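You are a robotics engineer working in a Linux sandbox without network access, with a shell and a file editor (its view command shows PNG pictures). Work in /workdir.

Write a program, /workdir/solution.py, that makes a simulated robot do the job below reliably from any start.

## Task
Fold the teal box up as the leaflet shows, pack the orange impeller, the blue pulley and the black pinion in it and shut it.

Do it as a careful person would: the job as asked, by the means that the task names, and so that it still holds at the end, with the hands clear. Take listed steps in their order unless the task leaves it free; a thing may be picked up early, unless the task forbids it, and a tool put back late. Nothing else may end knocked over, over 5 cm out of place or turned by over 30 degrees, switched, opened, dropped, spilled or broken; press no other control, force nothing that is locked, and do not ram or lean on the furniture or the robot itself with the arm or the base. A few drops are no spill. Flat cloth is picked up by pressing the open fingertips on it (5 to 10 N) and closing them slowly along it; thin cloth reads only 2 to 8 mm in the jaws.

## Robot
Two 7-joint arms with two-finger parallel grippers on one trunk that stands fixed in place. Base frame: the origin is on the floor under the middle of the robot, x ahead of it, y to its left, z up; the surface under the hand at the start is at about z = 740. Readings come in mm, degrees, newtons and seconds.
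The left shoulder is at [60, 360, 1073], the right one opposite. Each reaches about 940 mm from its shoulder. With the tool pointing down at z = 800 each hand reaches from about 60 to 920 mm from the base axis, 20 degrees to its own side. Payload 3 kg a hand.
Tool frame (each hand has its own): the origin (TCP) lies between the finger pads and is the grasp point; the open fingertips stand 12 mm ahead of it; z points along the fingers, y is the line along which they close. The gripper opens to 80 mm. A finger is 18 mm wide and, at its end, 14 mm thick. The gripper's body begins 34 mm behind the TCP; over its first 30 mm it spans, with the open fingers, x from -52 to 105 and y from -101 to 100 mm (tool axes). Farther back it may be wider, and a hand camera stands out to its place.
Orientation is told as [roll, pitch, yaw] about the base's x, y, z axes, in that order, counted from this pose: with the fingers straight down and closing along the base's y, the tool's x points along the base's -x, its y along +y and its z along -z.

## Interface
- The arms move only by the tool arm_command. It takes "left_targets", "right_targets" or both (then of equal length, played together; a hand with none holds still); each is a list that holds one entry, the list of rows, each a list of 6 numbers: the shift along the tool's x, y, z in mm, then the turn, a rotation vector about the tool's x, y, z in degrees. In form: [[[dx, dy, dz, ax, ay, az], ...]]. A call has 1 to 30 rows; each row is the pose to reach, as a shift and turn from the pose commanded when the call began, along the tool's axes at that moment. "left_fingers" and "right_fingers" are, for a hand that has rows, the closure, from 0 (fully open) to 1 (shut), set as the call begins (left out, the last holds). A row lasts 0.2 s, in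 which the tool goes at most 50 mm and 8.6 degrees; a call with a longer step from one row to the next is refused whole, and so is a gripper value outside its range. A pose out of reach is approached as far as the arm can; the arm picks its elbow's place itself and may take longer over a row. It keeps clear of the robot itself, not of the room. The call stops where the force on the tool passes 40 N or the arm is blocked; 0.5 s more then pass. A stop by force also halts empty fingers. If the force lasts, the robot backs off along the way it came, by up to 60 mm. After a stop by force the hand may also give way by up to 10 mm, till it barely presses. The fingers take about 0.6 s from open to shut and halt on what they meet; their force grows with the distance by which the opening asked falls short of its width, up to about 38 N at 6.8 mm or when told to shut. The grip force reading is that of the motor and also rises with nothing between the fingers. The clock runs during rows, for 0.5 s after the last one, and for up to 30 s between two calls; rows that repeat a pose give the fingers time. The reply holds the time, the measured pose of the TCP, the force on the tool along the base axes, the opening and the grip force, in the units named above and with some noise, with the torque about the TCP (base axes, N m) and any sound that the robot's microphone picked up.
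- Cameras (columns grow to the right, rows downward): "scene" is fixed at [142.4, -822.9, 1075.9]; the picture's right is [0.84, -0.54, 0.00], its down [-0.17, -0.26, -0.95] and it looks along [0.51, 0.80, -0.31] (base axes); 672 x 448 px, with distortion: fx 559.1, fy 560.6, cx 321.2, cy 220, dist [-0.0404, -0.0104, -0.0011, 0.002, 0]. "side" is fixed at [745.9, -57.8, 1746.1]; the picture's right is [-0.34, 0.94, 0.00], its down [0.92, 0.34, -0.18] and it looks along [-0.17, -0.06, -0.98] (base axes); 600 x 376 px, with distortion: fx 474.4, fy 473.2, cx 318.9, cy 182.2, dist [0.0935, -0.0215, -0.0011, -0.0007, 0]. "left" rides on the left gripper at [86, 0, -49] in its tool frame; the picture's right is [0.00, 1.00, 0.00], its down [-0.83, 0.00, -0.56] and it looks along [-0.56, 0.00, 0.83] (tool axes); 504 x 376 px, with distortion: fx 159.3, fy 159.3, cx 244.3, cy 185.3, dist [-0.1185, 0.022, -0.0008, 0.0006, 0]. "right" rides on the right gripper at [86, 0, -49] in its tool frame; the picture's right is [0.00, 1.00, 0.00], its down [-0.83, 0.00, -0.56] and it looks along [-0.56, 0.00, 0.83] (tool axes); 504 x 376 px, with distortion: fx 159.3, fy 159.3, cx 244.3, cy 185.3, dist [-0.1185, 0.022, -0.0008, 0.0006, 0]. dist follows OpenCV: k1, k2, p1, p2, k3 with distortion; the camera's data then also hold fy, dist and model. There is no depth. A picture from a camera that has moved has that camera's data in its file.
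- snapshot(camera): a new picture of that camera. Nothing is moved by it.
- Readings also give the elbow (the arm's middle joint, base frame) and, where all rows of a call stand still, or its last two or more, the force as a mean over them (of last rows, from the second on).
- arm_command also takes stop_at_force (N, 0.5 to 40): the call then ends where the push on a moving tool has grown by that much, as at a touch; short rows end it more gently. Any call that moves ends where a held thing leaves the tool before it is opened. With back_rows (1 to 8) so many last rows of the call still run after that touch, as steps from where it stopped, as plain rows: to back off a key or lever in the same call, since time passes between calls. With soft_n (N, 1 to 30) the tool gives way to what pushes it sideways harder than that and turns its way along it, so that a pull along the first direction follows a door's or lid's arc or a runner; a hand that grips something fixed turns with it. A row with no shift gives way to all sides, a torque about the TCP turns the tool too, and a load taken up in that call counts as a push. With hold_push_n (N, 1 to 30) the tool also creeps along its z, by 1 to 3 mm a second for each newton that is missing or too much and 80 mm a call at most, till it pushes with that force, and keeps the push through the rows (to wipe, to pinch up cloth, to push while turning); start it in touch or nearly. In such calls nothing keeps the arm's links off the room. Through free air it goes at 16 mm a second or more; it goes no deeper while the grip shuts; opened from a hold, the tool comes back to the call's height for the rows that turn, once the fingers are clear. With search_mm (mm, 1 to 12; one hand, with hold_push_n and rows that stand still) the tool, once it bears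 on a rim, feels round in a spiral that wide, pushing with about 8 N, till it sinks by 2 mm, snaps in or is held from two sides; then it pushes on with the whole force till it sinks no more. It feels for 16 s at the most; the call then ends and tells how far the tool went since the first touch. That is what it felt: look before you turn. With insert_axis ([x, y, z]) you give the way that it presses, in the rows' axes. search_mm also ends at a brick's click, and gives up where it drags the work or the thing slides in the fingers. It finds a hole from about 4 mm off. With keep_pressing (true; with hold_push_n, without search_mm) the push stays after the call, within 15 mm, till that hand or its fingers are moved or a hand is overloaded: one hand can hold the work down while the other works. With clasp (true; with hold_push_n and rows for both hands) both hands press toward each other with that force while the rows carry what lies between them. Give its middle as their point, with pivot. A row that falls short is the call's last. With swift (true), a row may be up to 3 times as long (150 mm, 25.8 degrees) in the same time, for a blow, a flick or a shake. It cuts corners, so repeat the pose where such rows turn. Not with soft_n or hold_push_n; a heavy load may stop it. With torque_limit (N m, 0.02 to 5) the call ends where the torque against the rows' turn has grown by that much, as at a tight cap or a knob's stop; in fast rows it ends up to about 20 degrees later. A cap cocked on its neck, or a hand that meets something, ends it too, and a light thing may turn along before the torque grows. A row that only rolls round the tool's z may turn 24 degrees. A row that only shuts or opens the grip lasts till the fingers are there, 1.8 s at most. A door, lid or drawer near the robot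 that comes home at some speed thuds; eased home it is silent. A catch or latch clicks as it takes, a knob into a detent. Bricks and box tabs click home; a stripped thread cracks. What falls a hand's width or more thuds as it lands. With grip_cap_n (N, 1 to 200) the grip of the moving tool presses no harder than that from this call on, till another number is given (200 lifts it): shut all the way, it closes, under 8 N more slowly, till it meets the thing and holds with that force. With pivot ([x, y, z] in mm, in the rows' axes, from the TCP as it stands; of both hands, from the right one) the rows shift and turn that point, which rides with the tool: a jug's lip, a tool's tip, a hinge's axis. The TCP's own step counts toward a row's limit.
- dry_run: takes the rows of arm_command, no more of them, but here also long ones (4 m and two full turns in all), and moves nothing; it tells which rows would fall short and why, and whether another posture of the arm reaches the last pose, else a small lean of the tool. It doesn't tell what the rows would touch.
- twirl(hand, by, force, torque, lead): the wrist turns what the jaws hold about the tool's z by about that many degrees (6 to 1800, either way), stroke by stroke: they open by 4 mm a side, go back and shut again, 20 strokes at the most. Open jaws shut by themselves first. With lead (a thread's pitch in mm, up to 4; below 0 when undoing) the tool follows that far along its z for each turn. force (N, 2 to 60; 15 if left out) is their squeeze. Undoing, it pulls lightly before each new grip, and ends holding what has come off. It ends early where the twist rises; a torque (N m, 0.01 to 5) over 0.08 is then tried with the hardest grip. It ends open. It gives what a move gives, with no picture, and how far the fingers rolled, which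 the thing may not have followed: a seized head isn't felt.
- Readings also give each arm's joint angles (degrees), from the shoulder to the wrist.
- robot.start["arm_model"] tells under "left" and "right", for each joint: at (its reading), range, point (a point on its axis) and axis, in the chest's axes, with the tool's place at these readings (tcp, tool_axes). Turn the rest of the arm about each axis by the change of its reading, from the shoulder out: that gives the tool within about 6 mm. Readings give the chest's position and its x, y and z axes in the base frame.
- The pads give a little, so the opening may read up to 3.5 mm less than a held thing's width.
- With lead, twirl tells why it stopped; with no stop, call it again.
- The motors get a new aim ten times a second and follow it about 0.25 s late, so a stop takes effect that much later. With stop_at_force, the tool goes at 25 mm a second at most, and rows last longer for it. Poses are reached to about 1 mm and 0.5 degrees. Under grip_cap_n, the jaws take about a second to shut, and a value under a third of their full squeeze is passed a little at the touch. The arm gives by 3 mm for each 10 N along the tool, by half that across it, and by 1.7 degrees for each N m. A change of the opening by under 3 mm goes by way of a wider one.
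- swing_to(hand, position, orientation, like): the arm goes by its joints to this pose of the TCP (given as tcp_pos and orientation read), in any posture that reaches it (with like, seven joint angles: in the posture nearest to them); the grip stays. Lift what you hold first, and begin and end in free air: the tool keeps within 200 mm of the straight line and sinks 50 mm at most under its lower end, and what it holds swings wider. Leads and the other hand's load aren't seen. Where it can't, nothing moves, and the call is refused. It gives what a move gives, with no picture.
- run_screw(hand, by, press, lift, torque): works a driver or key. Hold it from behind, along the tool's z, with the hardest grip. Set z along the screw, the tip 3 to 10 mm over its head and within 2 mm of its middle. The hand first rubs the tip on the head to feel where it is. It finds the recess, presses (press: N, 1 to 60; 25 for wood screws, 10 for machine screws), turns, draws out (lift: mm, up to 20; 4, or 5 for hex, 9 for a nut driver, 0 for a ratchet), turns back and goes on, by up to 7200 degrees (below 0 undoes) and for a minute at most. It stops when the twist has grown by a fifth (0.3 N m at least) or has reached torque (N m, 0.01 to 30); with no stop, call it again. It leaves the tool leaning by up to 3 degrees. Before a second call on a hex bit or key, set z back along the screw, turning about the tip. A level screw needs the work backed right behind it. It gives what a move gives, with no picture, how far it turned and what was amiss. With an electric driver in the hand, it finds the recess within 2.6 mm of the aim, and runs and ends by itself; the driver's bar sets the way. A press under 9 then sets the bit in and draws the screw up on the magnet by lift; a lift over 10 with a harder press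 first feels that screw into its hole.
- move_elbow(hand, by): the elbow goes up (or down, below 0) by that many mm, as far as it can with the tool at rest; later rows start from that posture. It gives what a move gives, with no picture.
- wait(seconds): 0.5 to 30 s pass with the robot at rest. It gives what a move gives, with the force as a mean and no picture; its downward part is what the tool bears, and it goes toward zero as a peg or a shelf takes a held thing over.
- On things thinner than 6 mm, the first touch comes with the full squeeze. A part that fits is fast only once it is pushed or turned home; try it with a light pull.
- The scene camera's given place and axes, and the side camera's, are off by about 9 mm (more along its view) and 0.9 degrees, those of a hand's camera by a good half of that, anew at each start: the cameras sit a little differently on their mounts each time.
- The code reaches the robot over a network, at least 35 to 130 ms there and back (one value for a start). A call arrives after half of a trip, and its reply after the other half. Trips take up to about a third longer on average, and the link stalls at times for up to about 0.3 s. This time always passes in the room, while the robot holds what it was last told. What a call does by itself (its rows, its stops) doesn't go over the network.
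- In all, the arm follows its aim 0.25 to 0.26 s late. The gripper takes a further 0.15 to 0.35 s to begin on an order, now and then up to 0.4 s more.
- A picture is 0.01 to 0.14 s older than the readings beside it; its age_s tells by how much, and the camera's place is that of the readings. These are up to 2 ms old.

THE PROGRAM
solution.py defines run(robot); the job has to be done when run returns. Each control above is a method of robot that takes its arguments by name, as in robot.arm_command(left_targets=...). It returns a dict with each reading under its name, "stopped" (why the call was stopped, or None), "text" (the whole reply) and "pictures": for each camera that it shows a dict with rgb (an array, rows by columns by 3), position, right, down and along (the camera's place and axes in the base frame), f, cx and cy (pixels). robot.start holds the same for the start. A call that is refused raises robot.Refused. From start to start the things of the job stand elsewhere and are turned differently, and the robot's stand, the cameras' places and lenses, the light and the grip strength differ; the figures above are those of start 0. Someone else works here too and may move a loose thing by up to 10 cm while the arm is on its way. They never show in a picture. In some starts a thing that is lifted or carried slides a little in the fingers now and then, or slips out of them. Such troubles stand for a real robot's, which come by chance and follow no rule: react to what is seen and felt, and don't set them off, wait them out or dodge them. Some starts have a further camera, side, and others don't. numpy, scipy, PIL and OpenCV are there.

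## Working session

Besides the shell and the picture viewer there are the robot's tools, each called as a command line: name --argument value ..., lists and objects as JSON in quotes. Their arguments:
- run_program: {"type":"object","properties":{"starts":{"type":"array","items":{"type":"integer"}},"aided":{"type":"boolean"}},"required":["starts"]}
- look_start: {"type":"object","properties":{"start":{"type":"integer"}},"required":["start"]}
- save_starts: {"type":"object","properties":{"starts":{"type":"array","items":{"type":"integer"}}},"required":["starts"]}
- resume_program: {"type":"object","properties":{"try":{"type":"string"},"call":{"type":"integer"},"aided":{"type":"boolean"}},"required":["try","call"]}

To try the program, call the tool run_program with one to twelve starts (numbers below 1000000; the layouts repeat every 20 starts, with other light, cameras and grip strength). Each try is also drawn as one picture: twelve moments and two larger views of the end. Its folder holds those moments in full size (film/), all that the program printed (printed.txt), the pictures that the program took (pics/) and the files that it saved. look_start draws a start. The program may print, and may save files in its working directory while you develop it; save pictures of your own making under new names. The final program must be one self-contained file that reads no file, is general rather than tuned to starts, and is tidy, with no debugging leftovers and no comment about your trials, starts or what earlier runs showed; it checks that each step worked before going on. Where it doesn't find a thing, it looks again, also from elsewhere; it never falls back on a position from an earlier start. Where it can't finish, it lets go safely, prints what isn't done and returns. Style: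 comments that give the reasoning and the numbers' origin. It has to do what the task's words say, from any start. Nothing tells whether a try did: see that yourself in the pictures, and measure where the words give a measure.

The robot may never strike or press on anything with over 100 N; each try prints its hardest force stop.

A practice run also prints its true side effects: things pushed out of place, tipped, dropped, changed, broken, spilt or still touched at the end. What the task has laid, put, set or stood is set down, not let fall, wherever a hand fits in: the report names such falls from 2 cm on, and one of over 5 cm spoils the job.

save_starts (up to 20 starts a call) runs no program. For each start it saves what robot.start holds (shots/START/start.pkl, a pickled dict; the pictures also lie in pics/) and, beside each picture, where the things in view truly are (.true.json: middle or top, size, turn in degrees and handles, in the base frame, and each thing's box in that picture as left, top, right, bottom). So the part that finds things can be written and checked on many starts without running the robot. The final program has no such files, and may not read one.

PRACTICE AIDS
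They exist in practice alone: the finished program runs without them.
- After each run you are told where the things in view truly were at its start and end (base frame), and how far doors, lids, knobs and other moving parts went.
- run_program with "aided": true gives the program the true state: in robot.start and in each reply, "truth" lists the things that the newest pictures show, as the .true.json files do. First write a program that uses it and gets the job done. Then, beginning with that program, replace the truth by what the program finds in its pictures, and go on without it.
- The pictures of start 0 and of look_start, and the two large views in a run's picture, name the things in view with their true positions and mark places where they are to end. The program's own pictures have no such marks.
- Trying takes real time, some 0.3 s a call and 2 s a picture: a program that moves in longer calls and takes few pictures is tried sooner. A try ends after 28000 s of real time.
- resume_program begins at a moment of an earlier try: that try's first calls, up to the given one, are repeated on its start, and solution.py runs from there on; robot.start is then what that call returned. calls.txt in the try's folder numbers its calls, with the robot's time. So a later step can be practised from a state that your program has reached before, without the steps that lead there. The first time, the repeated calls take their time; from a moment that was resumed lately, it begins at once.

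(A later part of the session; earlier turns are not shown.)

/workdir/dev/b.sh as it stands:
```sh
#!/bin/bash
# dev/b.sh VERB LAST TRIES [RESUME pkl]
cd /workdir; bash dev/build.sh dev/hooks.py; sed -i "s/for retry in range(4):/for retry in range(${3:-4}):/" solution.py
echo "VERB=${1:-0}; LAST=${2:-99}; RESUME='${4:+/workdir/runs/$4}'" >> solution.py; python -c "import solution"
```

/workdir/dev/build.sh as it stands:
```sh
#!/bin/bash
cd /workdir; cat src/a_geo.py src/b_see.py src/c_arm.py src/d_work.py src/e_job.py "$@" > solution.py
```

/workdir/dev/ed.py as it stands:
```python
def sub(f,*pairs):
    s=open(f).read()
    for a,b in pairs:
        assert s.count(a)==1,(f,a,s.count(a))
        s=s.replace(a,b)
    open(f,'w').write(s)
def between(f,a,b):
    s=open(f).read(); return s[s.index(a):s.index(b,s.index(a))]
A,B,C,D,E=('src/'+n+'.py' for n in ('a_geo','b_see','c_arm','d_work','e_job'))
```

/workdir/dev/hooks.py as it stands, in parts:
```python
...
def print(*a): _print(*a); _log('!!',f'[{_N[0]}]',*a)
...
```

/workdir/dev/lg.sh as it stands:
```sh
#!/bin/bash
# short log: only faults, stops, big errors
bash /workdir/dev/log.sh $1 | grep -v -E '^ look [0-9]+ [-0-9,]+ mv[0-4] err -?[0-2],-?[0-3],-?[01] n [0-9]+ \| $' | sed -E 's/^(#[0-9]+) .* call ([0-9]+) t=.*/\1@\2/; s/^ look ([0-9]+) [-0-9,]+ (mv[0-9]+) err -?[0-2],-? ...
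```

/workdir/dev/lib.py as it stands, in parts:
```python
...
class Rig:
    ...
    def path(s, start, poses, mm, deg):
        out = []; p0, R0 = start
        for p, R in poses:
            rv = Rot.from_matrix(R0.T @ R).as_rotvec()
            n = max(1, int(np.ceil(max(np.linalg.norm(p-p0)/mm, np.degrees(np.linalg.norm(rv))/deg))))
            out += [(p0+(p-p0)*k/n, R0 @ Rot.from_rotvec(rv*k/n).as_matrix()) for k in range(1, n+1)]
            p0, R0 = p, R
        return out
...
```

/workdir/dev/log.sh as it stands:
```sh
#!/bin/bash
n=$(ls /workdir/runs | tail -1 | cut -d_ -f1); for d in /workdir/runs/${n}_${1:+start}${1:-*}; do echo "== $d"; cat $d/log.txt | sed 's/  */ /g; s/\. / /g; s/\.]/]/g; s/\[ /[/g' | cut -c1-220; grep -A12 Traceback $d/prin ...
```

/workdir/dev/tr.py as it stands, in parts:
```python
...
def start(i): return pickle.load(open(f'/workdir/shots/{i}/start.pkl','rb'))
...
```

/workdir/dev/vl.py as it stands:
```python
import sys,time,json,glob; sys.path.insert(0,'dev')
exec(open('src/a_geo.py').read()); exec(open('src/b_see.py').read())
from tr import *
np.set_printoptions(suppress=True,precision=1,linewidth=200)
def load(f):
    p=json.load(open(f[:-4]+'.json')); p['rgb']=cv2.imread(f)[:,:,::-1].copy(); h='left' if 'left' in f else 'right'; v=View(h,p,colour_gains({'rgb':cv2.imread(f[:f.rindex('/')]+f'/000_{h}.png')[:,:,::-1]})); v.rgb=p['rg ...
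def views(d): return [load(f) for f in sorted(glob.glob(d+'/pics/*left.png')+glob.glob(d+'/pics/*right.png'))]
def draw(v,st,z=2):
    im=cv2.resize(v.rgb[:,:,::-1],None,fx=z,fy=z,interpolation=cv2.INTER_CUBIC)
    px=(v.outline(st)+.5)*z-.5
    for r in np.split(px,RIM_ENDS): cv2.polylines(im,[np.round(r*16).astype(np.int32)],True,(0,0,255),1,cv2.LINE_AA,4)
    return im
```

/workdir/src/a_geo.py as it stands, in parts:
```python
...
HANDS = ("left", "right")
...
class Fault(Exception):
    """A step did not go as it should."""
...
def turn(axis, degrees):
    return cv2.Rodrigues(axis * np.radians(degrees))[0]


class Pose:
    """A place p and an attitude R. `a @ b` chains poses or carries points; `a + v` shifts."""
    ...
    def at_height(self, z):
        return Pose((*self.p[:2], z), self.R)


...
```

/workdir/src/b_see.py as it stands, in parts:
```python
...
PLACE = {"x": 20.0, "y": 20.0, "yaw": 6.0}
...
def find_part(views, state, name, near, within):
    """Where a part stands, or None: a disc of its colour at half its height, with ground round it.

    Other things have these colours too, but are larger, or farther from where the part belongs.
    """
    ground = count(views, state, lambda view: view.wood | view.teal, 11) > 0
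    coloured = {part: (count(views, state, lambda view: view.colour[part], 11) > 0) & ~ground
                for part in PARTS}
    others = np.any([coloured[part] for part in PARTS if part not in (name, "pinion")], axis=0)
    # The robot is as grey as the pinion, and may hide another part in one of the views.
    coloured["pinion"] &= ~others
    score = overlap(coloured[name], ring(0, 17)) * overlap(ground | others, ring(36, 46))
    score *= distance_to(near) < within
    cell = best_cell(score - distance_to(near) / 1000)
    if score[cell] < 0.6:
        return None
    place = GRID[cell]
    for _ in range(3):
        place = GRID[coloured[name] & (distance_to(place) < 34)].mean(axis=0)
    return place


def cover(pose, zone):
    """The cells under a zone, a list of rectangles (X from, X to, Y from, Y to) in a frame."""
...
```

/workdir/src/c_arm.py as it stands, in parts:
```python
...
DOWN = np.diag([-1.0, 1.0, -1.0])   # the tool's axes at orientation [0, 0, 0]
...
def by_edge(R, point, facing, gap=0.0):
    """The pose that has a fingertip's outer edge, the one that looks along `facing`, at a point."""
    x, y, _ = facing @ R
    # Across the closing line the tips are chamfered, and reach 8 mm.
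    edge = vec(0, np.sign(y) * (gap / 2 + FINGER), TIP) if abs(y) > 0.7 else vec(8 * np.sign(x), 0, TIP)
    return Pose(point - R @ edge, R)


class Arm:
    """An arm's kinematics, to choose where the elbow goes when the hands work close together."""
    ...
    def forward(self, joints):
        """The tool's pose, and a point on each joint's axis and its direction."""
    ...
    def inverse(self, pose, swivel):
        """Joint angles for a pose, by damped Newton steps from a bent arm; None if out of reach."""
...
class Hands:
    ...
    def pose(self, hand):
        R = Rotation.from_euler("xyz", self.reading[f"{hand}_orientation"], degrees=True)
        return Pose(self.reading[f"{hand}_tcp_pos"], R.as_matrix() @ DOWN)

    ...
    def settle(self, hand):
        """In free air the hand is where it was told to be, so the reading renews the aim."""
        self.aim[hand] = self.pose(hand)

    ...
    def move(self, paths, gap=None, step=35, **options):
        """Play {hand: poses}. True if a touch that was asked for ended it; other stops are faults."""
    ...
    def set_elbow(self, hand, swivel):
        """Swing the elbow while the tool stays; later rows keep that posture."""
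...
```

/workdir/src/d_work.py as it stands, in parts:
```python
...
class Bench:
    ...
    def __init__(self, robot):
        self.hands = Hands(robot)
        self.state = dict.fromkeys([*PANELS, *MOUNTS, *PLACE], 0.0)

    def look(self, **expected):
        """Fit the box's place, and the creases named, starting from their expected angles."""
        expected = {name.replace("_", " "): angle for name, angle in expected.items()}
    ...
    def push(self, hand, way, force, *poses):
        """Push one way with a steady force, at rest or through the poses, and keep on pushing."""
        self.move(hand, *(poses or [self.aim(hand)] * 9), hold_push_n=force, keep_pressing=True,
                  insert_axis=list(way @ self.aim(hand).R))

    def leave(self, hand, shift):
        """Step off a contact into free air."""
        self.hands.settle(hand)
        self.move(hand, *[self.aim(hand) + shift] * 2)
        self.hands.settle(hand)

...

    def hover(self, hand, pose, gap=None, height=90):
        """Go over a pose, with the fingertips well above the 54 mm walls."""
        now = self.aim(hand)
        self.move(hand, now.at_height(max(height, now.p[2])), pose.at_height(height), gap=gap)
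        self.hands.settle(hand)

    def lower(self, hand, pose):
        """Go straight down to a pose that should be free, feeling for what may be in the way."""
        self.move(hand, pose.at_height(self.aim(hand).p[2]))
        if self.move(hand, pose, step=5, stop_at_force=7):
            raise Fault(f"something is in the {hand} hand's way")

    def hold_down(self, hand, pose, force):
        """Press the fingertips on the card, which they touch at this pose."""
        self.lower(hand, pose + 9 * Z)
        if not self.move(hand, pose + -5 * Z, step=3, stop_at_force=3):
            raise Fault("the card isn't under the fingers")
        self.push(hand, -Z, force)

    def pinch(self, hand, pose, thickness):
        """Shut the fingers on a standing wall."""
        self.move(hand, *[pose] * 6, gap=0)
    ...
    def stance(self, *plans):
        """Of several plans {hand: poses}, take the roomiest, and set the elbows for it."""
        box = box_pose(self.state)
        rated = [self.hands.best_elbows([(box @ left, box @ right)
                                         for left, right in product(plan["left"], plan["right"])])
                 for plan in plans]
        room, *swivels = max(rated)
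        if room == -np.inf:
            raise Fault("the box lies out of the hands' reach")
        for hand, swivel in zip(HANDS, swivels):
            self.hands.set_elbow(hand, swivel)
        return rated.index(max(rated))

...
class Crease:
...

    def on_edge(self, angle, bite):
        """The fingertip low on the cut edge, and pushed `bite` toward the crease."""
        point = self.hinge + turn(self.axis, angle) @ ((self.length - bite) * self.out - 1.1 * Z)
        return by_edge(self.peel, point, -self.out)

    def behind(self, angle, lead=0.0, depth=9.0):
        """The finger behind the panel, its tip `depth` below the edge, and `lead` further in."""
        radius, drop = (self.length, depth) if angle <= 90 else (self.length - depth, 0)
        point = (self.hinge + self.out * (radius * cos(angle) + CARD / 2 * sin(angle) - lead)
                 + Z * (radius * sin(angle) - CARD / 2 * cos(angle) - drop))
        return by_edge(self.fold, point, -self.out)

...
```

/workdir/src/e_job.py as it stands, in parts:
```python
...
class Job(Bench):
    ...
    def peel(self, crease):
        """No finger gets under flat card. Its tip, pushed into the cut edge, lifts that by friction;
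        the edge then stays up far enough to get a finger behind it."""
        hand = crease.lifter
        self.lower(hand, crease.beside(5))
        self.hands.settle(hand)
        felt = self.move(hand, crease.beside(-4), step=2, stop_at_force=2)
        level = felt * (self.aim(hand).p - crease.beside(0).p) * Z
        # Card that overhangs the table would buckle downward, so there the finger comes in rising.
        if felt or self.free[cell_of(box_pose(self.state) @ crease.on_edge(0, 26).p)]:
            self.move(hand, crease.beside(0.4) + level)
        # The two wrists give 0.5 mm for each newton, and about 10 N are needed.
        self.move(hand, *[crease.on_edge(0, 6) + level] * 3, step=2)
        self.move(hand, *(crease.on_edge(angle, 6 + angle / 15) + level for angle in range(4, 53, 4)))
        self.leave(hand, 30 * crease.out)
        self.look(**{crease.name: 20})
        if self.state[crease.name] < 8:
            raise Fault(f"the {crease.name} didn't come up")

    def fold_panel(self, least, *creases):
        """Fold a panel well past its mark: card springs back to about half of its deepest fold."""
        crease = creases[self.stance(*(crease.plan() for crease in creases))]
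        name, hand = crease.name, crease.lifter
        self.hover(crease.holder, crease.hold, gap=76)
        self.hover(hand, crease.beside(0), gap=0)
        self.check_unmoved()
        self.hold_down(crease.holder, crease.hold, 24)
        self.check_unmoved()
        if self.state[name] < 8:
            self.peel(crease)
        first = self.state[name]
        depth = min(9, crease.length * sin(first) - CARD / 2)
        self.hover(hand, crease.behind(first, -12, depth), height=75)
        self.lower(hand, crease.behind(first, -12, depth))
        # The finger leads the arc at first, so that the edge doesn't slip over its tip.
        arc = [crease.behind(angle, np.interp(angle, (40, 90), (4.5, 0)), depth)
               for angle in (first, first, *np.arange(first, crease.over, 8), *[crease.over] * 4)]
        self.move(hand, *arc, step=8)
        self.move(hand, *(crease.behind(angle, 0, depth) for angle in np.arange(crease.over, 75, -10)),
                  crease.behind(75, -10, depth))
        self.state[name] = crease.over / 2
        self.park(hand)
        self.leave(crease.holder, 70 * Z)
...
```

```bash
cd /workdir; python - <<'E'
exec(open('dev/ed.py').read())
sub(D,('''        self.move(hand, now.at_height(max(height, now.p[2])), pose.at_height(height), gap=gap)
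        self.hands.settle(hand)
''','''        self.move(hand, now.at_height(max(height, now.p[2])), pose.at_height(height), gap=gap)
        self.hands.settle(hand)
        # On the way the robot has let the elbow drift, by up to 25 degrees.
        self.hands.set_elbow(hand, self.swivels[hand])
'''),
('''        for hand, swivel in zip(HANDS, swivels):
            self.hands.set_elbow(hand, swivel)
''','''        self.swivels = dict(zip(HANDS, swivels))
        for hand, swivel in self.swivels.items():
            self.hands.set_elbow(hand, swivel)
'''),
('''*PLACE], 0.0)
''','''*PLACE], 0.0)
        self.swivels = dict.fromkeys(HANDS, 0)
        self.views = []
'''),
('''            raise Fault("the card isn't under the fingers")
        self.push(hand, -Z, force)
''','''            raise Fault("the card isn't under the fingers")
        # Built up in one go, the push would overshoot toward the 40 N at which the robot stops.
        self.push(hand, -Z, 0.7 * force)
        self.push(hand, -Z, force)
'''),
(between(D,"    def on_edge","    def behind"),'''    def on_edge(self, angle, bite):
        """The fingertip low on the cut edge, and pushed `bite` inward."""
        point = self.hinge + turn(self.axis, angle) @ (self.length * self.out - 1.1 * Z) - bite * self.out
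        return by_edge(self.peel, point, -self.out)

'''))
sub(E,('''        self.move(hand, *(crease.on_edge(angle, 6 + angle / 15) + level for angle in range(4, 53, 4)))
        self.leave(hand, 30 * crease.out)
        self.look(**{crease.name: 20})
        if self.state[crease.name] < 8:
            raise Fault(f"the {crease.name} didn't come up")
''','''        self.move(hand, *(crease.on_edge(angle, 6 + angle / 12) + level for angle in range(4, 49, 4)))
        self.leave(hand, 35 * crease.out)
        self.look(**{crease.name: 20})
'''),
('''        if self.state[name] < 8:
            self.peel(crease)
''','''        for _ in range(3):
            if self.state[name] < 8:
                self.peel(crease)
        if self.state[name] < 8:
            raise Fault(f"the {name} didn't come up")
'''),
("self.hold_down(crease.holder, crease.hold, 24)","self.hold_down(crease.holder, crease.hold, 29)"),
("crease.on_edge(0, 26).p)]","crease.on_edge(0, 26).p)]"))
E
cat > dev/t15.py <<'E'
import sys; sys.path.insert(0,'dev'); exec(open('dev/vl.py').read()); exec(open('src/c_arm.py').read())
a=Arm(start(0),'right')
for p in ((428,-294),(520,-120),(650,-150)):
    P=Pose((*p,830),DOWN)
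    for s0,s1 in ((-6,15),(20,45),(0,45)):
        q0,q1=a.inverse(P,s0),a.inverse(P,s1); print(p,s0,s1,a.forward((q0+q1)/2)[0].p-P.p)
E
python dev/t15.py; bash dev/b.sh 0 99 3
```

```text
(428, -294) -6 15 [-33.1 -11.4 -47.4]
(428, -294) 20 45 [-8.6  4.9 -4.2]
(428, -294) 0 45 [-93.5   5.4 -81.3]
(520, -120) -6 15 [-13.1  -4.8 -24.7]
(520, -120) 20 45 [-15.    2.7 -15.6]
(520, -120) 0 45 [-63.4  -4.9 -75.7]
(650, -150) -6 15 [ -9.3  -1.5 -18. ]
(650, -150) 20 45 [-13.2   5.7 -16.5]
(650, -150) 0 45 [-46.5   9.7 -63.9]
```

```bash
cd /workdir; python - <<'E'
exec(open('dev/ed.py').read())
sub(D,(between(D,"    def hover(self","    def lower"),'''    def hover(self, hand, pose, gap):
        """Go over a pose, with the fingertips well above the 54 mm walls."""
        self.move(hand, pose.at_height(140), gap=gap)
        self.hands.settle(hand)
        # On the way the robot has let the elbow drift. Swinging it back may dip the tool by 50 mm.
        self.hands.set_elbow(hand, self.swivels[hand])
        self.move(hand, pose.at_height(90))
        self.hands.settle(hand)

'''))
sub(E,('''        self.hover(hand, crease.behind(first, -12, depth), height=75)
        self.lower(hand, crease.behind(first, -12, depth))
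''','''        self.lower(hand, crease.behind(first, -12, depth))
'''))
E
grep -n "hover(" src/e_job.py | wc -l; bash dev/b.sh 0 99 3
```

```text
8
```

run_program --starts '[100,101,104,106,109,114]' --aided true

```text
start 100: the program ran to its end; ended at 855 s after 499 calls; force stops 0; side effects: none; picture: runs/063_start100/film.png
truly, at the start (base frame, mm): teal box middle [643.0, -149.0, 741.0], turned 155.0 degrees; orange impeller middle [558.0, 134.0, 752.0], turned -69.0 degrees; teal box inside top [643.0, -150.0, 743.0], turned 155.0 degrees; blue pulley middle [665.0, 211.0, 753.0], turned 180.0 degrees; black pinion middle [635.0, 109.0, 753.0], turned -95.0 degrees; teal box right back ear middle [499.0, -205.0, 741.0], turned to 0.0 degrees (shut 90.0, open 0.0); teal box right lid wing middle [462.0, -310.0, 741.0], turned to 0.0 degrees (shut 90.0, open 0.0); teal box back wall middle [596.0, -251.0, 741.0], turned to -0.0 degrees (shut 90.0, open 0.0); teal box lid middle [551.0, -348.0, 741.0], turned to 0.0 degrees (shut 90.0, open 0.0); teal box right side middle [546.0, -104.0, 741.0], turned to -0.0 degrees (shut 90.0, open 0.0); teal box left back ear middle [693.0, -295.0, 741.0], turned to 0.0 degrees (shut 90.0, open 0.0); teal box left lid wing middle [638.0, -392.0, 741.0], turned to 0.0 degrees (shut 90.0, open 0.0); teal box lid flap middle [508.0, -441.0, 741.0], turned to 0.0 degrees (shut 90.0, open 0.0); teal box left side middle [740.0, -194.0, 741.0], turned to -0.0 degrees (shut 90.0, open 0.0); teal box right front ear middle [593.0, -2.0, 741.0], turned to -0.0 degrees (shut 90.0, open 0.0); teal box front wall middle [690.0, -47.0, 741.0], turned to -0.0 degrees (shut 90.0, open 0.0)
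truly, at the end (base frame, mm): teal box middle [553.0, -48.0, 741.0], turned -180.0 degrees; orange impeller middle [590.0, -63.0, 755.0], turned -69.0 degrees; teal box inside top [553.0, -50.0, 743.0], turned -180.0 degrees; blue pulley middle [554.0, -7.0, 756.0], turned 89.0 degrees; black pinion middle [519.0, -62.0, 756.0], turned -79.0 degrees; teal box lid middle [553.0, -53.0, 789.0], turned to 91.7 degrees (shut 90.0, open 0.0); teal box wall top middle [552.0, 35.0, 793.0], turned to 82.6 degrees (shut 90.0, open 0.0); teal box inner wall middle [553.0, 31.0, 768.0], turned to 96.6 degrees (shut 90.0, open 0.0); teal box lid flap middle [553.0, 28.0, 765.0], turned to 88.6 degrees (shut 90.0, open 0.0); teal box front wall middle [552.0, 38.0, 767.0], turned to 89.5 degrees (shut 90.0, open 0.0); teal box right lid wing middle [477.0, -51.0, 769.0], turned to 92.4 degrees (shut 90.0, open 0.0); teal box right front ear middle [501.0, 35.0, 766.0], turned to 89.6 degrees (shut 90.0, open 0.0); teal box left front ear middle [605.0, 35.0, 767.0], turned to 89.6 degrees (shut 90.0, open 0.0); teal box left lid wing middle [631.0, -50.0, 769.0], turned to 87.9 degrees (shut 90.0, open 0.0); teal box right side middle [472.0, -49.0, 767.0], turned to 91.1 degrees (shut 90.0, open 0.0); teal box left side middle [635.0, -48.0, 767.0], turned to 89.6 degrees (shut 90.0, open 0.0)
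truly, parts that move: teal box right back ear turns from 90 (shut) to 0 (open) degrees: 0 at the start, -35.9 to 172.1 on the way, 93.8 at the end; teal box right lid wing turns from 90 (shut) to 0 (open) degrees: 0 at the start, 0 to 172 on the way, 92.4 at the end; teal box back wall turns from 90 (shut) to 0 (open) degrees: -0 at the start, -0.6 to 90.6 on the way, 90.6 at the end; teal box lid turns from 90 (shut) to 0 (open) degrees: 0 at the start, -1.1 to 91.7 on the way, 91.7 at the end; teal box right side turns from 90 (shut) to 0 (open) degrees: -0 at the start, -0 to 149.4 on the way, 91.1 at the end; teal box left back ear turns from 90 (shut) to 0 (open) degrees: 0 at the start, -25.1 to 172.1 on the way, 92.7 at the end; teal box left lid wing turns from 90 (shut) to 0 (open) degrees: 0 at the start, 0 to 92.2 on the way, 87.9 at the end; teal box lid flap turns from 90 (shut) to 0 (open) degrees: 0 at the start, 0 to 152.8 on the way, 88.6 at the end
ALL STEPS DONE

start 101: the program ran to its end; ended at 243 s after 146 calls; force stops 0; side effects: none; picture: runs/063_start101/film.png
truly, at the start (base frame, mm): teal box middle [450.0, -61.0, 742.0], turned -168.0 degrees; orange impeller middle [746.0, 129.0, 752.0], turned 30.0 degrees; teal box inside top [451.0, -63.0, 743.0], turned -168.0 degrees; blue pulley middle [499.0, 186.0, 753.0], turned 100.0 degrees; black pinion middle [607.0, 115.0, 753.0], turned -79.0 degrees; box leaflet middle [788.0, -185.0, 873.0], turned -85.0 degrees; teal box left lid wing middle [593.0, -258.0, 741.0], turned to 0.0 degrees (shut 90.0, open 0.0); teal box left back ear middle [579.0, -147.0, 742.0], turned to -0.0 degrees (shut 90.0, open 0.0); teal box inner wall middle [414.0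, 105.0, 742.0], turned to 0.0 degrees (shut 90.0, open 0.0); teal box lid middle [497.0, -275.0, 741.0], turned to 0.1 degrees (shut 90.0, open 0.0); teal box back wall middle [474.0, -171.0, 742.0], turned to -0.1 degrees (shut 90.0, open 0.0); teal box left side middle [555.0, -38.0, 742.0], turned to -0.0 degrees (shut 90.0, open 0.0); teal box left front ear middle [531.0, 72.0, 742.0], turned to 0.0 degrees (shut 90.0, open 0.0); teal box wall top middle [420.0, 77.0, 742.0], turned to 0.0 degrees (shut 90.0, open 0.0); teal box front wall middle [426.0, 49.0, 742.0], turned to 0.0 degrees (shut 90.0, open 0.0); teal box lid flap middle [519.0, -375.0, 741.0], turned to -0.0 degrees (shut 90.0, open 0.0)
truly, at the end (base frame, mm): teal box middle [433.0, -51.0, 741.0], turned -179.0 degrees; orange impeller middle [746.0, 129.0, 752.0], turned 30.0 degrees; teal box inside top [433.0, -53.0, 743.0], turned -179.0 degrees; blue pulley middle [499.0, 186.0, 753.0], turned 100.0 degrees; black pinion middle [634.0, 141.0, 753.0], turned -79.0 degrees; teal box right front ear middle [335.0, 58.0, 765.0], turned to -20.1 degrees (shut 90.0, open 0.0); teal box right back ear middle [338.0, -163.0, 765.0], turned to -20.1 degrees (shut 90.0, open 0.0); teal box right side middle [346.0, -53.0, 767.0], turned to 78.6 degrees (shut 90.0, open 0.0); teal box front wall middle [432.0, 61.0, 742.0], turned to 0.0 degrees (shut 90.0, open 0.0); teal box right lid wing middle [339.0, -275.0, 742.0], turned to 0.4 degrees (shut 90.0, open 0.0); teal box wall top middle [431.0, 90.0, 742.0], turned to -0.0 degrees (shut 90.0, open 0.0); teal box inner wall middle [431.0, 118.0, 742.0], turned to -0.0 degrees (shut 90.0, open 0.0); teal box back wall middle [434.0, -164.0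, 741.0], turned to 0.0 degrees (shut 90.0, open 0.0); teal box left front ear middle [524.0, 62.0, 765.0], turned to -11.4 degrees (shut 90.0, open 0.0); teal box lid middle [435.0, -271.0, 742.0], turned to -0.0 degrees (shut 90.0, open 0.0); teal box left side middle [520.0, -50.0, 767.0], turned to 77.2 degrees (shut 90.0, open 0.0)
truly, parts that move: teal box left lid wing turns from 90 (shut) to 0 (open) degrees: 0 at the start, 0 to 0.1 on the way, 0.1 at the end; teal box left back ear turns from 90 (shut) to 0 (open) degrees: -0 at the start, -28.3 to 0.2 on the way, -11.4 at the end; teal box inner wall turns from 90 (shut) to 0 (open) degrees: 0 at the start, 0 to 0 on the way, -0 at the end; teal box lid turns from 90 (shut) to 0 (open) degrees: 0.1 at the start, -0 to 0.1 on the way, -0 at the end; teal box back wall turns from 90 (shut) to 0 (open) degrees: -0.1 at the start, -0.1 to 0.1 on the way, 0 at the end; teal box left side turns from 90 (shut) to 0 (open) degrees: -0 at the start, -0 to 147.4 on the way, 77.2 at the end; teal box left front ear turns from 90 (shut) to 0 (open) degrees: 0 at the start, -28.3 to 0 on the way, -11.4 at the end; teal box wall top turns from 90 (shut) to 0 (open) degrees: 0 at the start, 0 to 0 on the way, -0 at the end
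Trying to fold the near back ear: a pose is out of reach
Trying to fold the near back ear: a pose is out of reach
Trying to fold the near back ear: a pose is out of reach
FAILED fold the near back ear

start 104: the program ran to its end; ended at 628 s after 369 calls; force stops 0; side effects: none; picture: runs/063_start104/film.png
truly, at the start (base frame, mm): teal box middle [462.0, -231.0, 741.0], turned 164.0 degrees; orange impeller middle [560.0, 32.0, 752.0], turned -116.0 degrees; teal box inside top [462.0, -233.0, 743.0], turned 164.0 degrees; blue pulley middle [421.0, 93.0, 753.0], turned -171.0 degrees; black pinion middle [497.0, 112.0, 753.0], turned -96.0 degrees; teal box left back ear middle [535.0, -368.0, 741.0], turned to 0.0 degrees (shut 90.0, open 0.0); teal box left lid wing middle [495.0, -471.0, 741.0], turned to 0.0 degrees (shut 90.0, open 0.0); teal box back wall middle [432.0, -339.0, 741.0], turned to -0.0 degrees (shut 90.0, open 0.0); teal box left side middle [565.0, -260.0, 741.0], turned to -0.0 degrees (shut 90.0, open 0.0); teal box lid middle [402.0, -442.0, 741.0], turned to -0.0 degrees (shut 90.0, open 0.0); teal box right back ear middle [329.0, -309.0, 741.0], turned to 0.0 degrees (shut 90.0, open 0.0); teal box lid flap middle [375.0, -540.0, 741.0], turned to 0.0 degrees (shut 90.0, open 0.0); teal box right lid wing middle [308.0, -419.0, 741.0], turned to 0.0 degrees (shut 90.0, open 0.0); teal box left front ear middle [596.0, -152.0, 741.0], turned to -0.0 degrees (shut 90.0, open 0.0); teal box right side middle [359.0, -202.0, 741.0], turned to -0.0 degrees (shut 90.0, open 0.0); box leaflet middle [860.0, -130.0, 873.0], turned -105.0 degrees
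truly, at the end (base frame, mm): teal box middle [484.0, -54.0, 741.0], turned 179.0 degrees; orange impeller middle [723.0, 48.0, 752.0], turned -131.0 degrees; teal box inside top [484.0, -56.0, 743.0], turned 179.0 degrees; blue pulley middle [690.0, 129.0, 753.0], turned -171.0 degrees; black pinion middle [613.0, 145.0, 753.0], turned -96.0 degrees; teal box right back ear middle [424.0, -136.0, 772.0], turned to 90.4 degrees (shut 90.0, open 0.0); teal box right side middle [397.0, -53.0, 767.0], turned to 78.4 degrees (shut 90.0, open 0.0); teal box inner wall middle [485.0, 49.0, 795.0], turned to 53.8 degrees (shut 90.0, open 0.0); teal box wall top middle [486.0, 71.0, 778.0], turned to 53.2 degrees (shut 90.0, open 0.0); teal box back wall middle [482.0, -167.0, 742.0], turned to 0.1 degrees (shut 90.0, open 0.0); teal box right front ear middle [427.0, 33.0, 772.0], turned to 82.8 degrees (shut 90.0, open 0.0); teal box front wall middle [485.0, 52.0, 758.0], turned to 40.2 degrees (shut 90.0, open 0.0); teal box left front ear middle [545.0, 37.0, 773.0], turned to 72.4 degrees (shut 90.0, open 0.0); teal box left back ear middle [542.0, -137.0, 773.0], turned to 92.9 degrees (shut 90.0, open 0.0); teal box right lid wing middle [383.0, -275.0, 742.0], turned to 0.2 degrees (shut 90.0, open 0.0); teal box lid middle [480.0, -274.0, 742.0], turned to -0.1 degrees (shut 90.0, open 0.0)
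truly, parts that move: teal box left back ear turns from 90 (shut) to 0 (open) degrees: 0 at the start, -26 to 172 on the way, 92.9 at the end; teal box left lid wing turns from 90 (shut) to 0 (open) degrees: 0 at the start, 0 to 0.3 on the way, 0.3 at the end; teal box back wall turns from 90 (shut) to 0 (open) degrees: -0 at the start, -0.3 to 0.4 on the way, 0.1 at the end; teal box left side turns from 90 (shut) to 0 (open) degrees: -0 at the start, -0 to 146.3 on the way, 76.9 at the end; teal box lid turns from 90 (shut) to 0 (open) degrees: -0 at the start, -0.1 to 0.2 on the way, -0.1 at the end; teal box right back ear turns from 90 (shut) to 0 (open) degrees: 0 at the start, -34.6 to 172 on the way, 90.4 at the end; teal box lid flap turns from 90 (shut) to 0 (open) degrees: 0 at the start, 0 to 0 on the way, 0 at the end; teal box right lid wing turns from 90 (shut) to 0 (open) degrees: 0 at the start, 0 to 0.2 on the way, 0.2 at the end
Trying to fold the front: the tabs aren't home
Trying to fold the front: the inner wall doesn't go down
Trying to fold the front: the front didn't come up
FAILED fold the front

start 106: the program ran to its end; ended at 660 s after 368 calls; force stops 0; side effects: none; picture: runs/063_start106/film.png
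truly, at the start (base frame, mm): teal box middle [634.0, -141.0, 741.0], turned 146.0 degrees; orange impeller middle [729.0, 137.0, 752.0], turned 121.0 degrees; teal box inside top [634.0, -143.0, 743.0], turned 146.0 degrees; blue pulley middle [420.0, 29.0, 753.0], turned -98.0 degrees; black pinion middle [489.0, 184.0, 753.0], turned -101.0 degrees; teal box right back ear middle [483.0, -175.0, 741.0], turned to 0.0 degrees (shut 90.0, open 0.0); teal box right lid wing middle [430.0, -272.0, 741.0], turned to 0.0 degrees (shut 90.0, open 0.0); teal box back wall middle [572.0, -235.0, 741.0], turned to -0.0 degrees (shut 90.0, open 0.0); teal box right front ear middle [608.0, 12.0, 741.0], turned to -0.0 degrees (shut 90.0, open 0.0); teal box lid middle [512.0, -323.0, 741.0], turned to 0.0 degrees (shut 90.0, open 0.0); teal box right side middle [545.0, -82.0, 741.0], turned to -0.0 degrees (shut 90.0, open 0.0); teal box lid flap middle [455.0, -408.0, 741.0], turned to 0.0 degrees (shut 90.0, open 0.0); teal box left lid wing middle [591.0, -380.0, 741.0], turned to 0.0 degrees (shut 90.0, open 0.0); teal box left back ear middle [661.0, -294.0, 741.0], turned to 0.0 degrees (shut 90.0, open 0.0); teal box inner wall middle [729.0, -1.0, 741.0], turned to -0.0 degrees (shut 90.0, open 0.0); teal box wall top middle [713.0, -24.0, 741.0], turned to -0.0 degrees (shut 90.0, open 0.0)
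truly, at the end (base frame, mm): teal box middle [520.0, -53.0, 741.0], turned 180.0 degrees; orange impeller middle [729.0, 137.0, 752.0], turned 121.0 degrees; teal box inside top [520.0, -55.0, 743.0], turned 180.0 degrees; blue pulley middle [606.0, 188.0, 753.0], turned -98.0 degrees; black pinion middle [430.0, 188.0, 753.0], turned -101.0 degrees; teal box right back ear middle [461.0, -135.0, 772.0], turned to 90.8 degrees (shut 90.0, open 0.0); teal box inner wall middle [520.0, 51.0, 796.0], turned to 51.8 degrees (shut 90.0, open 0.0); teal box right side middle [433.0, -53.0, 767.0], turned to 78.9 degrees (shut 90.0, open 0.0); teal box wall top middle [520.0, 72.0, 778.0], turned to 53.4 degrees (shut 90.0, open 0.0); teal box right front ear middle [462.0, 36.0, 772.0], turned to 80.1 degrees (shut 90.0, open 0.0); teal box front wall middle [520.0, 53.0, 758.0], turned to 40.7 degrees (shut 90.0, open 0.0); teal box left front ear middle [580.0, 39.0, 773.0], turned to 72.3 degrees (shut 90.0, open 0.0); teal box back wall middle [519.0, -165.0, 742.0], turned to 0.1 degrees (shut 90.0, open 0.0); teal box left back ear middle [579.0, -135.0, 773.0], turned to 93.2 degrees (shut 90.0, open 0.0); teal box right lid wing middle [422.0, -275.0, 742.0], turned to 0.2 degrees (shut 90.0, open 0.0); teal box left side middle [607.0, -53.0, 766.0], turned to 76.7 degrees (shut 90.0, open 0.0)
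truly, parts that move: teal box right back ear turns from 90 (shut) to 0 (open) degrees: 0 at the start, -36.6 to 172 on the way, 90.8 at the end; teal box right lid wing turns from 90 (shut) to 0 (open) degrees: 0 at the start, 0 to 0.3 on the way, 0.2 at the end; teal box back wall turns from 90 (shut) to 0 (open) degrees: -0 at the start, -0.3 to 0.3 on the way, 0.1 at the end; teal box right front ear turns from 90 (shut) to 0 (open) degrees: -0 at the start, -36.7 to 150.8 on the way, 80.1 at the end; teal box lid turns from 90 (shut) to 0 (open) degrees: 0 at the start, -0.2 to 0.1 on the way, 0 at the end; teal box right side turns from 90 (shut) to 0 (open) degrees: -0 at the start, -0 to 149.6 on the way, 78.9 at the end; teal box lid flap turns from 90 (shut) to 0 (open) degrees: 0 at the start, 0 to 0 on the way, 0 at the end; teal box left lid wing turns from 90 (shut) to 0 (open) degrees: 0 at the start, 0 to 0.3 on the way, 0.3 at the end
Trying to fold the front: the tabs aren't home
Trying to fold the front: the inner wall doesn't go down
Trying to fold the front: the inner wall doesn't go down
FAILED fold the front

start 109: the program ran to its end; ended at 831 s after 508 calls; force stops 0; side effects: none; picture: runs/063_start109/film.png
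truly, at the start (base frame, mm): teal box middle [648.0, -223.0, 742.0], turned -176.0 degrees; orange impeller middle [558.0, 130.0, 752.0], turned -9.0 degrees; teal box inside top [648.0, -225.0, 743.0], turned -176.0 degrees; blue pulley middle [799.0, 151.0, 753.0], turned 85.0 degrees; black pinion middle [624.0, 35.0, 753.0], turned -134.0 degrees; teal box right side middle [541.0, -230.0, 742.0], turned to -0.0 degrees (shut 90.0, open 0.0); teal box right back ear middle [548.0, -342.0, 742.0], turned to -0.0 degrees (shut 90.0, open 0.0); teal box right front ear middle [533.0, -118.0, 742.0], turned to 0.0 degrees (shut 90.0, open 0.0); teal box back wall middle [655.0, -335.0, 742.0], turned to -0.1 degrees (shut 90.0, open 0.0); teal box front wall middle [640.0, -111.0, 742.0], turned to 0.0 degrees (shut 90.0, open 0.0); teal box right lid wing middle [566.0, -452.0, 741.0], turned to 0.0 degrees (shut 90.0, open 0.0); teal box wall top middle [638.0, -82.0, 742.0], turned to 0.0 degrees (shut 90.0, open 0.0); teal box lid middle [662.0, -442.0, 741.0], turned to 0.1 degrees (shut 90.0, open 0.0); teal box inner wall middle [636.0, -54.0, 742.0], turned to 0.0 degrees (shut 90.0, open 0.0); teal box left side middle [755.0, -216.0, 742.0], turned to -0.0 degrees (shut 90.0, open 0.0); teal box left back ear middle [762.0, -328.0, 742.0], turned to -0.0 degrees (shut 90.0, open 0.0)
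truly, at the end (base frame, mm): teal box middle [527.0, -38.0, 741.0], turned -177.0 degrees; orange impeller middle [562.0, -51.0, 755.0], turned -6.0 degrees; teal box inside top [527.0, -40.0, 743.0], turned -177.0 degrees; blue pulley middle [526.0, 3.0, 756.0], turned 13.0 degrees; black pinion middle [492.0, -54.0, 756.0], turned -117.0 degrees; teal box lid middle [527.0, -43.0, 790.0], turned to 91.0 degrees (shut 90.0, open 0.0); teal box wall top middle [522.0, 45.0, 793.0], turned to 82.1 degrees (shut 90.0, open 0.0); teal box lid flap middle [523.0, 38.0, 767.0], turned to 89.4 degrees (shut 90.0, open 0.0); teal box inner wall middle [522.0, 42.0, 768.0], turned to 97.0 degrees (shut 90.0, open 0.0); teal box front wall middle [522.0, 49.0, 767.0], turned to 89.5 degrees (shut 90.0, open 0.0); teal box right lid wing middle [451.0, -44.0, 770.0], turned to 93.0 degrees (shut 90.0, open 0.0); teal box left lid wing middle [605.0, -35.0, 770.0], turned to 87.9 degrees (shut 90.0, open 0.0); teal box right side middle [445.0, -43.0, 767.0], turned to 89.4 degrees (shut 90.0, open 0.0); teal box right front ear middle [470.0, 42.0, 767.0], turned to 89.6 degrees (shut 90.0, open 0.0); teal box left front ear middle [575.0, 48.0, 767.0], turned to 89.6 degrees (shut 90.0, open 0.0); teal box left side middle [609.0, -33.0, 767.0], turned to 89.4 degrees (shut 90.0, open 0.0)
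truly, parts that move: teal box right side turns from 90 (shut) to 0 (open) degrees: -0 at the start, -0 to 149.9 on the way, 89.4 at the end; teal box right back ear turns from 90 (shut) to 0 (open) degrees: -0 at the start, -37.6 to 172 on the way, 92.7 at the end; teal box right front ear turns from 90 (shut) to 0 (open) degrees: 0 at the start, -37.6 to 151.6 on the way, 89.6 at the end; teal box back wall turns from 90 (shut) to 0 (open) degrees: -0.1 at the start, -0.5 to 90.6 on the way, 90.6 at the end; teal box front wall turns from 90 (shut) to 0 (open) degrees: 0 at the start, -0.1 to 90.6 on the way, 89.5 at the end; teal box right lid wing turns from 90 (shut) to 0 (open) degrees: 0 at the start, -0.5 to 172 on the way, 93 at the end; teal box wall top turns from 90 (shut) to 0 (open) degrees: 0 at the start, 0 to 96.4 on the way, 82.1 at the end; teal box lid turns from 90 (shut) to 0 (open) degrees: 0.1 at the start, -1.1 to 91 on the way, 91 at the end
ALL STEPS DONE

start 114: the program ran to its end; ended at 782 s after 487 calls; force stops 0; side effects: none; picture: runs/063_start114/film.png
truly, at the start (base frame, mm): teal box middle [628.0, -177.0, 742.0], turned 165.0 degrees; orange impeller middle [483.0, 95.0, 752.0], turned -8.0 degrees; teal box inside top [627.0, -178.0, 743.0], turned 165.0 degrees; blue pulley middle [779.0, 44.0, 753.0], turned -33.0 degrees; black pinion middle [683.0, 104.0, 753.0], turned 117.0 degrees; teal box right back ear middle [495.0, -256.0, 742.0], turned to -0.0 degrees (shut 90.0, open 0.0); teal box right lid wing middle [475.0, -366.0, 741.0], turned to 0.0 degrees (shut 90.0, open 0.0); teal box inner wall middle [672.0, -13.0, 742.0], turned to 0.0 degrees (shut 90.0, open 0.0); teal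 box back wall middle [598.0, -285.0, 742.0], turned to -0.1 degrees (shut 90.0, open 0.0); teal box lid middle [570.0, -388.0, 741.0], turned to 0.1 degrees (shut 90.0, open 0.0); teal box wall top middle [665.0, -41.0, 742.0], turned to 0.0 degrees (shut 90.0, open 0.0); teal box right side middle [524.0, -149.0, 742.0], turned to -0.0 degrees (shut 90.0, open 0.0); teal box right front ear middle [554.0, -40.0, 742.0], turned to 0.0 degrees (shut 90.0, open 0.0); teal box lid flap middle [543.0, -487.0, 741.0], turned to -0.0 degrees (shut 90.0, open 0.0); teal box front wall middle [657.0, -69.0, 742.0], turned to 0.0 degrees (shut 90.0, open 0.0); teal box left lid wing middle [662.0, -417.0, 741.0], turned to 0.0 degrees (shut 90.0, open 0.0)
truly, at the end (base frame, mm): teal box middle [529.0, -50.0, 741.0], turned -179.0 degrees; orange impeller middle [565.0, -65.0, 755.0], turned -7.0 degrees; teal box inside top [529.0, -52.0, 743.0], turned -179.0 degrees; blue pulley middle [518.0, -8.0, 756.0], turned -123.0 degrees; black pinion middle [495.0, -66.0, 756.0], turned 132.0 degrees; teal box lid middle [529.0, -55.0, 789.0], turned to 91.6 degrees (shut 90.0, open 0.0); teal box wall top middle [528.0, 33.0, 793.0], turned to 80.5 degrees (shut 90.0, open 0.0); teal box inner wall middle [528.0, 29.0, 768.0], turned to 98.6 degrees (shut 90.0, open 0.0); teal box lid flap middle [528.0, 26.0, 765.0], turned to 88.7 degrees (shut 90.0, open 0.0); teal box front wall middle [528.0, 36.0, 767.0], turned to 89.5 degrees (shut 90.0, open 0.0); teal box right lid wing middle [453.0, -54.0, 770.0], turned to 92.2 degrees (shut 90.0, open 0.0); teal box left lid wing middle [607.0, -51.0, 770.0], turned to 87.9 degrees (shut 90.0, open 0.0); teal box left front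 ear middle [580.0, 34.0, 767.0], turned to 89.6 degrees (shut 90.0, open 0.0); teal box right front ear middle [475.0, 32.0, 767.0], turned to 89.6 degrees (shut 90.0, open 0.0); teal box left side middle [611.0, -49.0, 767.0], turned to 89.5 degrees (shut 90.0, open 0.0); teal box right side middle [447.0, -52.0, 767.0], turned to 89.5 degrees (shut 90.0, open 0.0)
truly, parts that move: teal box right back ear turns from 90 (shut) to 0 (open) degrees: -0 at the start, -34.2 to 172.1 on the way, 92.3 at the end; teal box right lid wing turns from 90 (shut) to 0 (open) degrees: 0 at the start, 0 to 172 on the way, 92.2 at the end; teal box inner wall turns from 90 (shut) to 0 (open) degrees: 0 at the start, 0 to 108.9 on the way, 98.6 at the end; teal box back wall turns from 90 (shut) to 0 (open) degrees: -0.1 at the start, -1.3 to 90.6 on the way, 90.5 at the end; teal box lid turns from 90 (shut) to 0 (open) degrees: 0.1 at the start, -2 to 91.6 on the way, 91.6 at the end; teal box wall top turns from 90 (shut) to 0 (open) degrees: 0 at the start, 0 to 94.1 on the way, 80.5 at the end; teal box right side turns from 90 (shut) to 0 (open) degrees: -0 at the start, -0 to 149 on the way, 89.5 at the end; teal box right front ear turns from 90 (shut) to 0 (open) degrees: 0 at the start, -34.3 to 151.2 on the way, 89.6 at the end
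ALL STEPS DONE
```

```bash
cd /workdir; bash dev/lg.sh
```

```text
063_start100 #0@0 #1@9 aside impeller [558 134 740] to [604 256 740] aside pinion [637 109 740] to [708 144 740] mv5 ns~20 ns~79 nfe~-19 nbe~-18 #2@67 fs~24 fs~75 ffe~-11 fbe~-10 #3@120 nbe~93 ns~79 #4@147 fbe~93 fs~76 #5@175 nfe~79 ns~79 #6@201 ffe~79 fs~77 #7@228 fw~71 wt~11 iw~9 heard 261 click, click fw~92 #8@270 mv10 nw~21 mv5 nw~93 #9@305 fw~26 fw~46 #10@339 flap~24 flap~88 #11@391 bw~18 lid~-2 #12@420 #13@435 #14@450 #15@465 bw~18 lid~-2 lid~72 mv7 bw~90 lid~90 flap~90 nw~90 fw~90 end 499 854.3 
063_start101 #0@0 #1@9 aside pinion [608 115 740] to [636 140 740] ns~22 ns~77 nfe~-22 nbe~-20 #2@55 fs~22 fs~76 ffe~-12 fbe~-11 #3@107 :: 114 right hand out of reach, approached as far as the arm can: row 7 (row 7: joint 4 at its end (1 is at the shoulder); short by 8.0 mm and 1.0 degrees) 
!! [114] Trying to fold the near back ear: a pose is out of reach :: 118 right hand out of reach, approached as far as the arm can: row 1 (row 1: joint 4 at its end (1 is at the shoulder); short by 24.0 mm and 0.0 degrees) fw~1 wt~-2 iw~-3 bw~1 lid~-1 flap~0 ns~78 nw~4 nfe~-21 nbe~-21 fs~76 fw~1 ffe~-12 fbe~-11 :: 128 right hand out of reach, approached as far as the arm can: row 7 (row 7: joint 4 at its end (1 is at the shoulder); short by 8.0 mm and 1.0 degrees) 
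!! [128] Trying to fold the near back ear: a pose is out of reach :: 132 right hand out of reach, approached as far as the arm can: row 1 (row 1: joint 4 at its end (1 is at the shoulder); short by 24.0 mm and 0.0 degrees) fw~1 wt~-3 iw~-4 bw~0 lid~-1 flap~1 ns~78 nw~4 nfe~-21 nbe~-21 fs~76 fw~1 ffe~-12 fbe~-11 :: 142 right hand out of reach, approached as far as the arm can: row 7 (row 7: joint 4 at its end (1 is at the shoulder); short by 7.0 mm and 1.0 degrees) 
!! [142] Trying to fold the near back ear: a pose is out of reach :: 146 right hand out of reach, approached as far as the arm can: row 1 (row 1: joint 4 at its end (1 is at the shoulder); short by 24.0 mm and 0.0 degrees) end 146 243.1 
063_start104 #0@0 #1@9 aside pinion [499 107 740] to [616 144 740] aside pulley [421 94 740] to [692 128 740] aside impeller [558 33 740] to [720 48 740] mv4 ns~20 ns~78 nfe~-18 nbe~-17 #2@79 look 92 471,-232,162 mv5 err 5,1,-1 n 181 mv5 fs~20 fs~75 ffe~-10 fbe~-10 #3@133 nbe~92 ns~78 #4@160 fbe~93 fs~76 #5@189 nfe~79 ns~78 #6@215 ffe~79 fs~77 #7@242 fw~79 wt~21 iw~9 mv4 fw~78 
!! [293] Trying to fold the front: the tabs aren't home fw~62 wt~79 iw~99 bw~1 lid~-1 flap~-3 ns~79 nw~-1 nfe~91 nbe~93 fs~81 fw~-0 ffe~90 fbe~93 fw~52 wt~14 iw~21 
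!! [335] Trying to fold the front: the inner wall doesn't go down fw~39 wt~76 iw~19 bw~1 lid~-1 flap~-5 ns~78 nw~-1 nfe~92 nbe~93 fs~76 fw~-1 ffe~91 fbe~92 fw~43 wt~19 iw~29 
!! [365] Trying to fold the front: the front didn't come up end 369 627.9 
063_start106 #0@0 #1@9 aside pinion [487 185 740] to [432 188 740] aside pulley [419 28 740] to [608 188 740] mv4 ns~19 ns~81 nfe~-19 nbe~-20 #2@68 fs~23 fs~74 ffe~-9 fbe~-8 #3@121 nbe~92 ns~78 #4@148 fbe~93 fs~75 #5@175 nfe~79 ns~79 #6@201 ffe~79 fs~76 #7@228 fw~80 wt~21 iw~9 mv4 fw~78 
!! [280] Trying to fold the front: the tabs aren't home fw~63 wt~80 iw~99 bw~1 lid~-2 flap~3 ns~80 nw~1 nfe~91 nbe~92 fs~79 fw~1 ffe~90 fbe~93 fw~51 wt~25 iw~9 
!! [321] Trying to fold the front: the inner wall doesn't go down fw~41 wt~76 iw~20 bw~1 lid~-1 flap~0 ns~78 nw~0 nfe~92 nbe~92 fs~76 fw~1 ffe~92 fbe~93 fw~63 wt~2 iw~9 
!! [364] Trying to fold the front: the inner wall doesn't go down end 368 660.3 
063_start109 #0@0 #1@9 aside impeller [559 125 740] to [644 160 740] aside pinion [627 35 740] to [716 128 740] ns~-2 ns~19 ns~77 nfe~-20 nbe~-18 #2@76 fs~26 fs~75 ffe~-10 fbe~-10 #3@128 nbe~92 ns~78 #4@155 fbe~93 fs~75 #5@182 nfe~79 ns~78 #6@208 ffe~79 fs~76 #7@235 fw~75 wt~21 iw~9 heard 268 click, click fw~93 #8@277 look 303 530,-55,175 mv7 err 1,3,-1 n 119 nw~22 mv4 nw~94 #9@312 fw~25 fw~44 #10@363 flap~26 flap~83 #11@399 look 402 522,-52,179 err 1,4,-1 n 385 bw~17 lid~-2 #12@428 #13@444 #14@459 #15@474 bw~17 lid~-2 mv6 lid~71 mv14 bw~89 lid~91 flap~90 nw~90 fw~90 end 508 831.0 
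063_start114 #0@0 #1@9 aside pinion [684 104 740] to [684 128 740] aside impeller [484 95 740] to [608 188 740] mv4 ns~19 ns~77 nfe~-0 nbe~-17 #2@67 fs~22 fs~76 ffe~-10 fbe~-10 #3@120 nbe~93 ns~71 #4@147 fbe~93 fs~76 #5@174 nfe~79 ns~77 #6@200 ffe~79 fs~76 #7@227 fw~74 wt~26 iw~9 STOP 257 stopped in row 6 (left hand): the held thing left the tool; the commanded pose is now the measured one heard 261 click, click fw~90 #8@270 mv9 nw~19 nw~92 #9@306 fw~24 fw~44 #10@341 flap~25 flap~76 #11@377 bw~17 lid~-3 #12@406 #13@422 #14@437 #15@452 bw~17 lid~-3 lid~71 mv9 bw~89 lid~94 flap~90 nw~90 fw~90 end 487 781.8 
```

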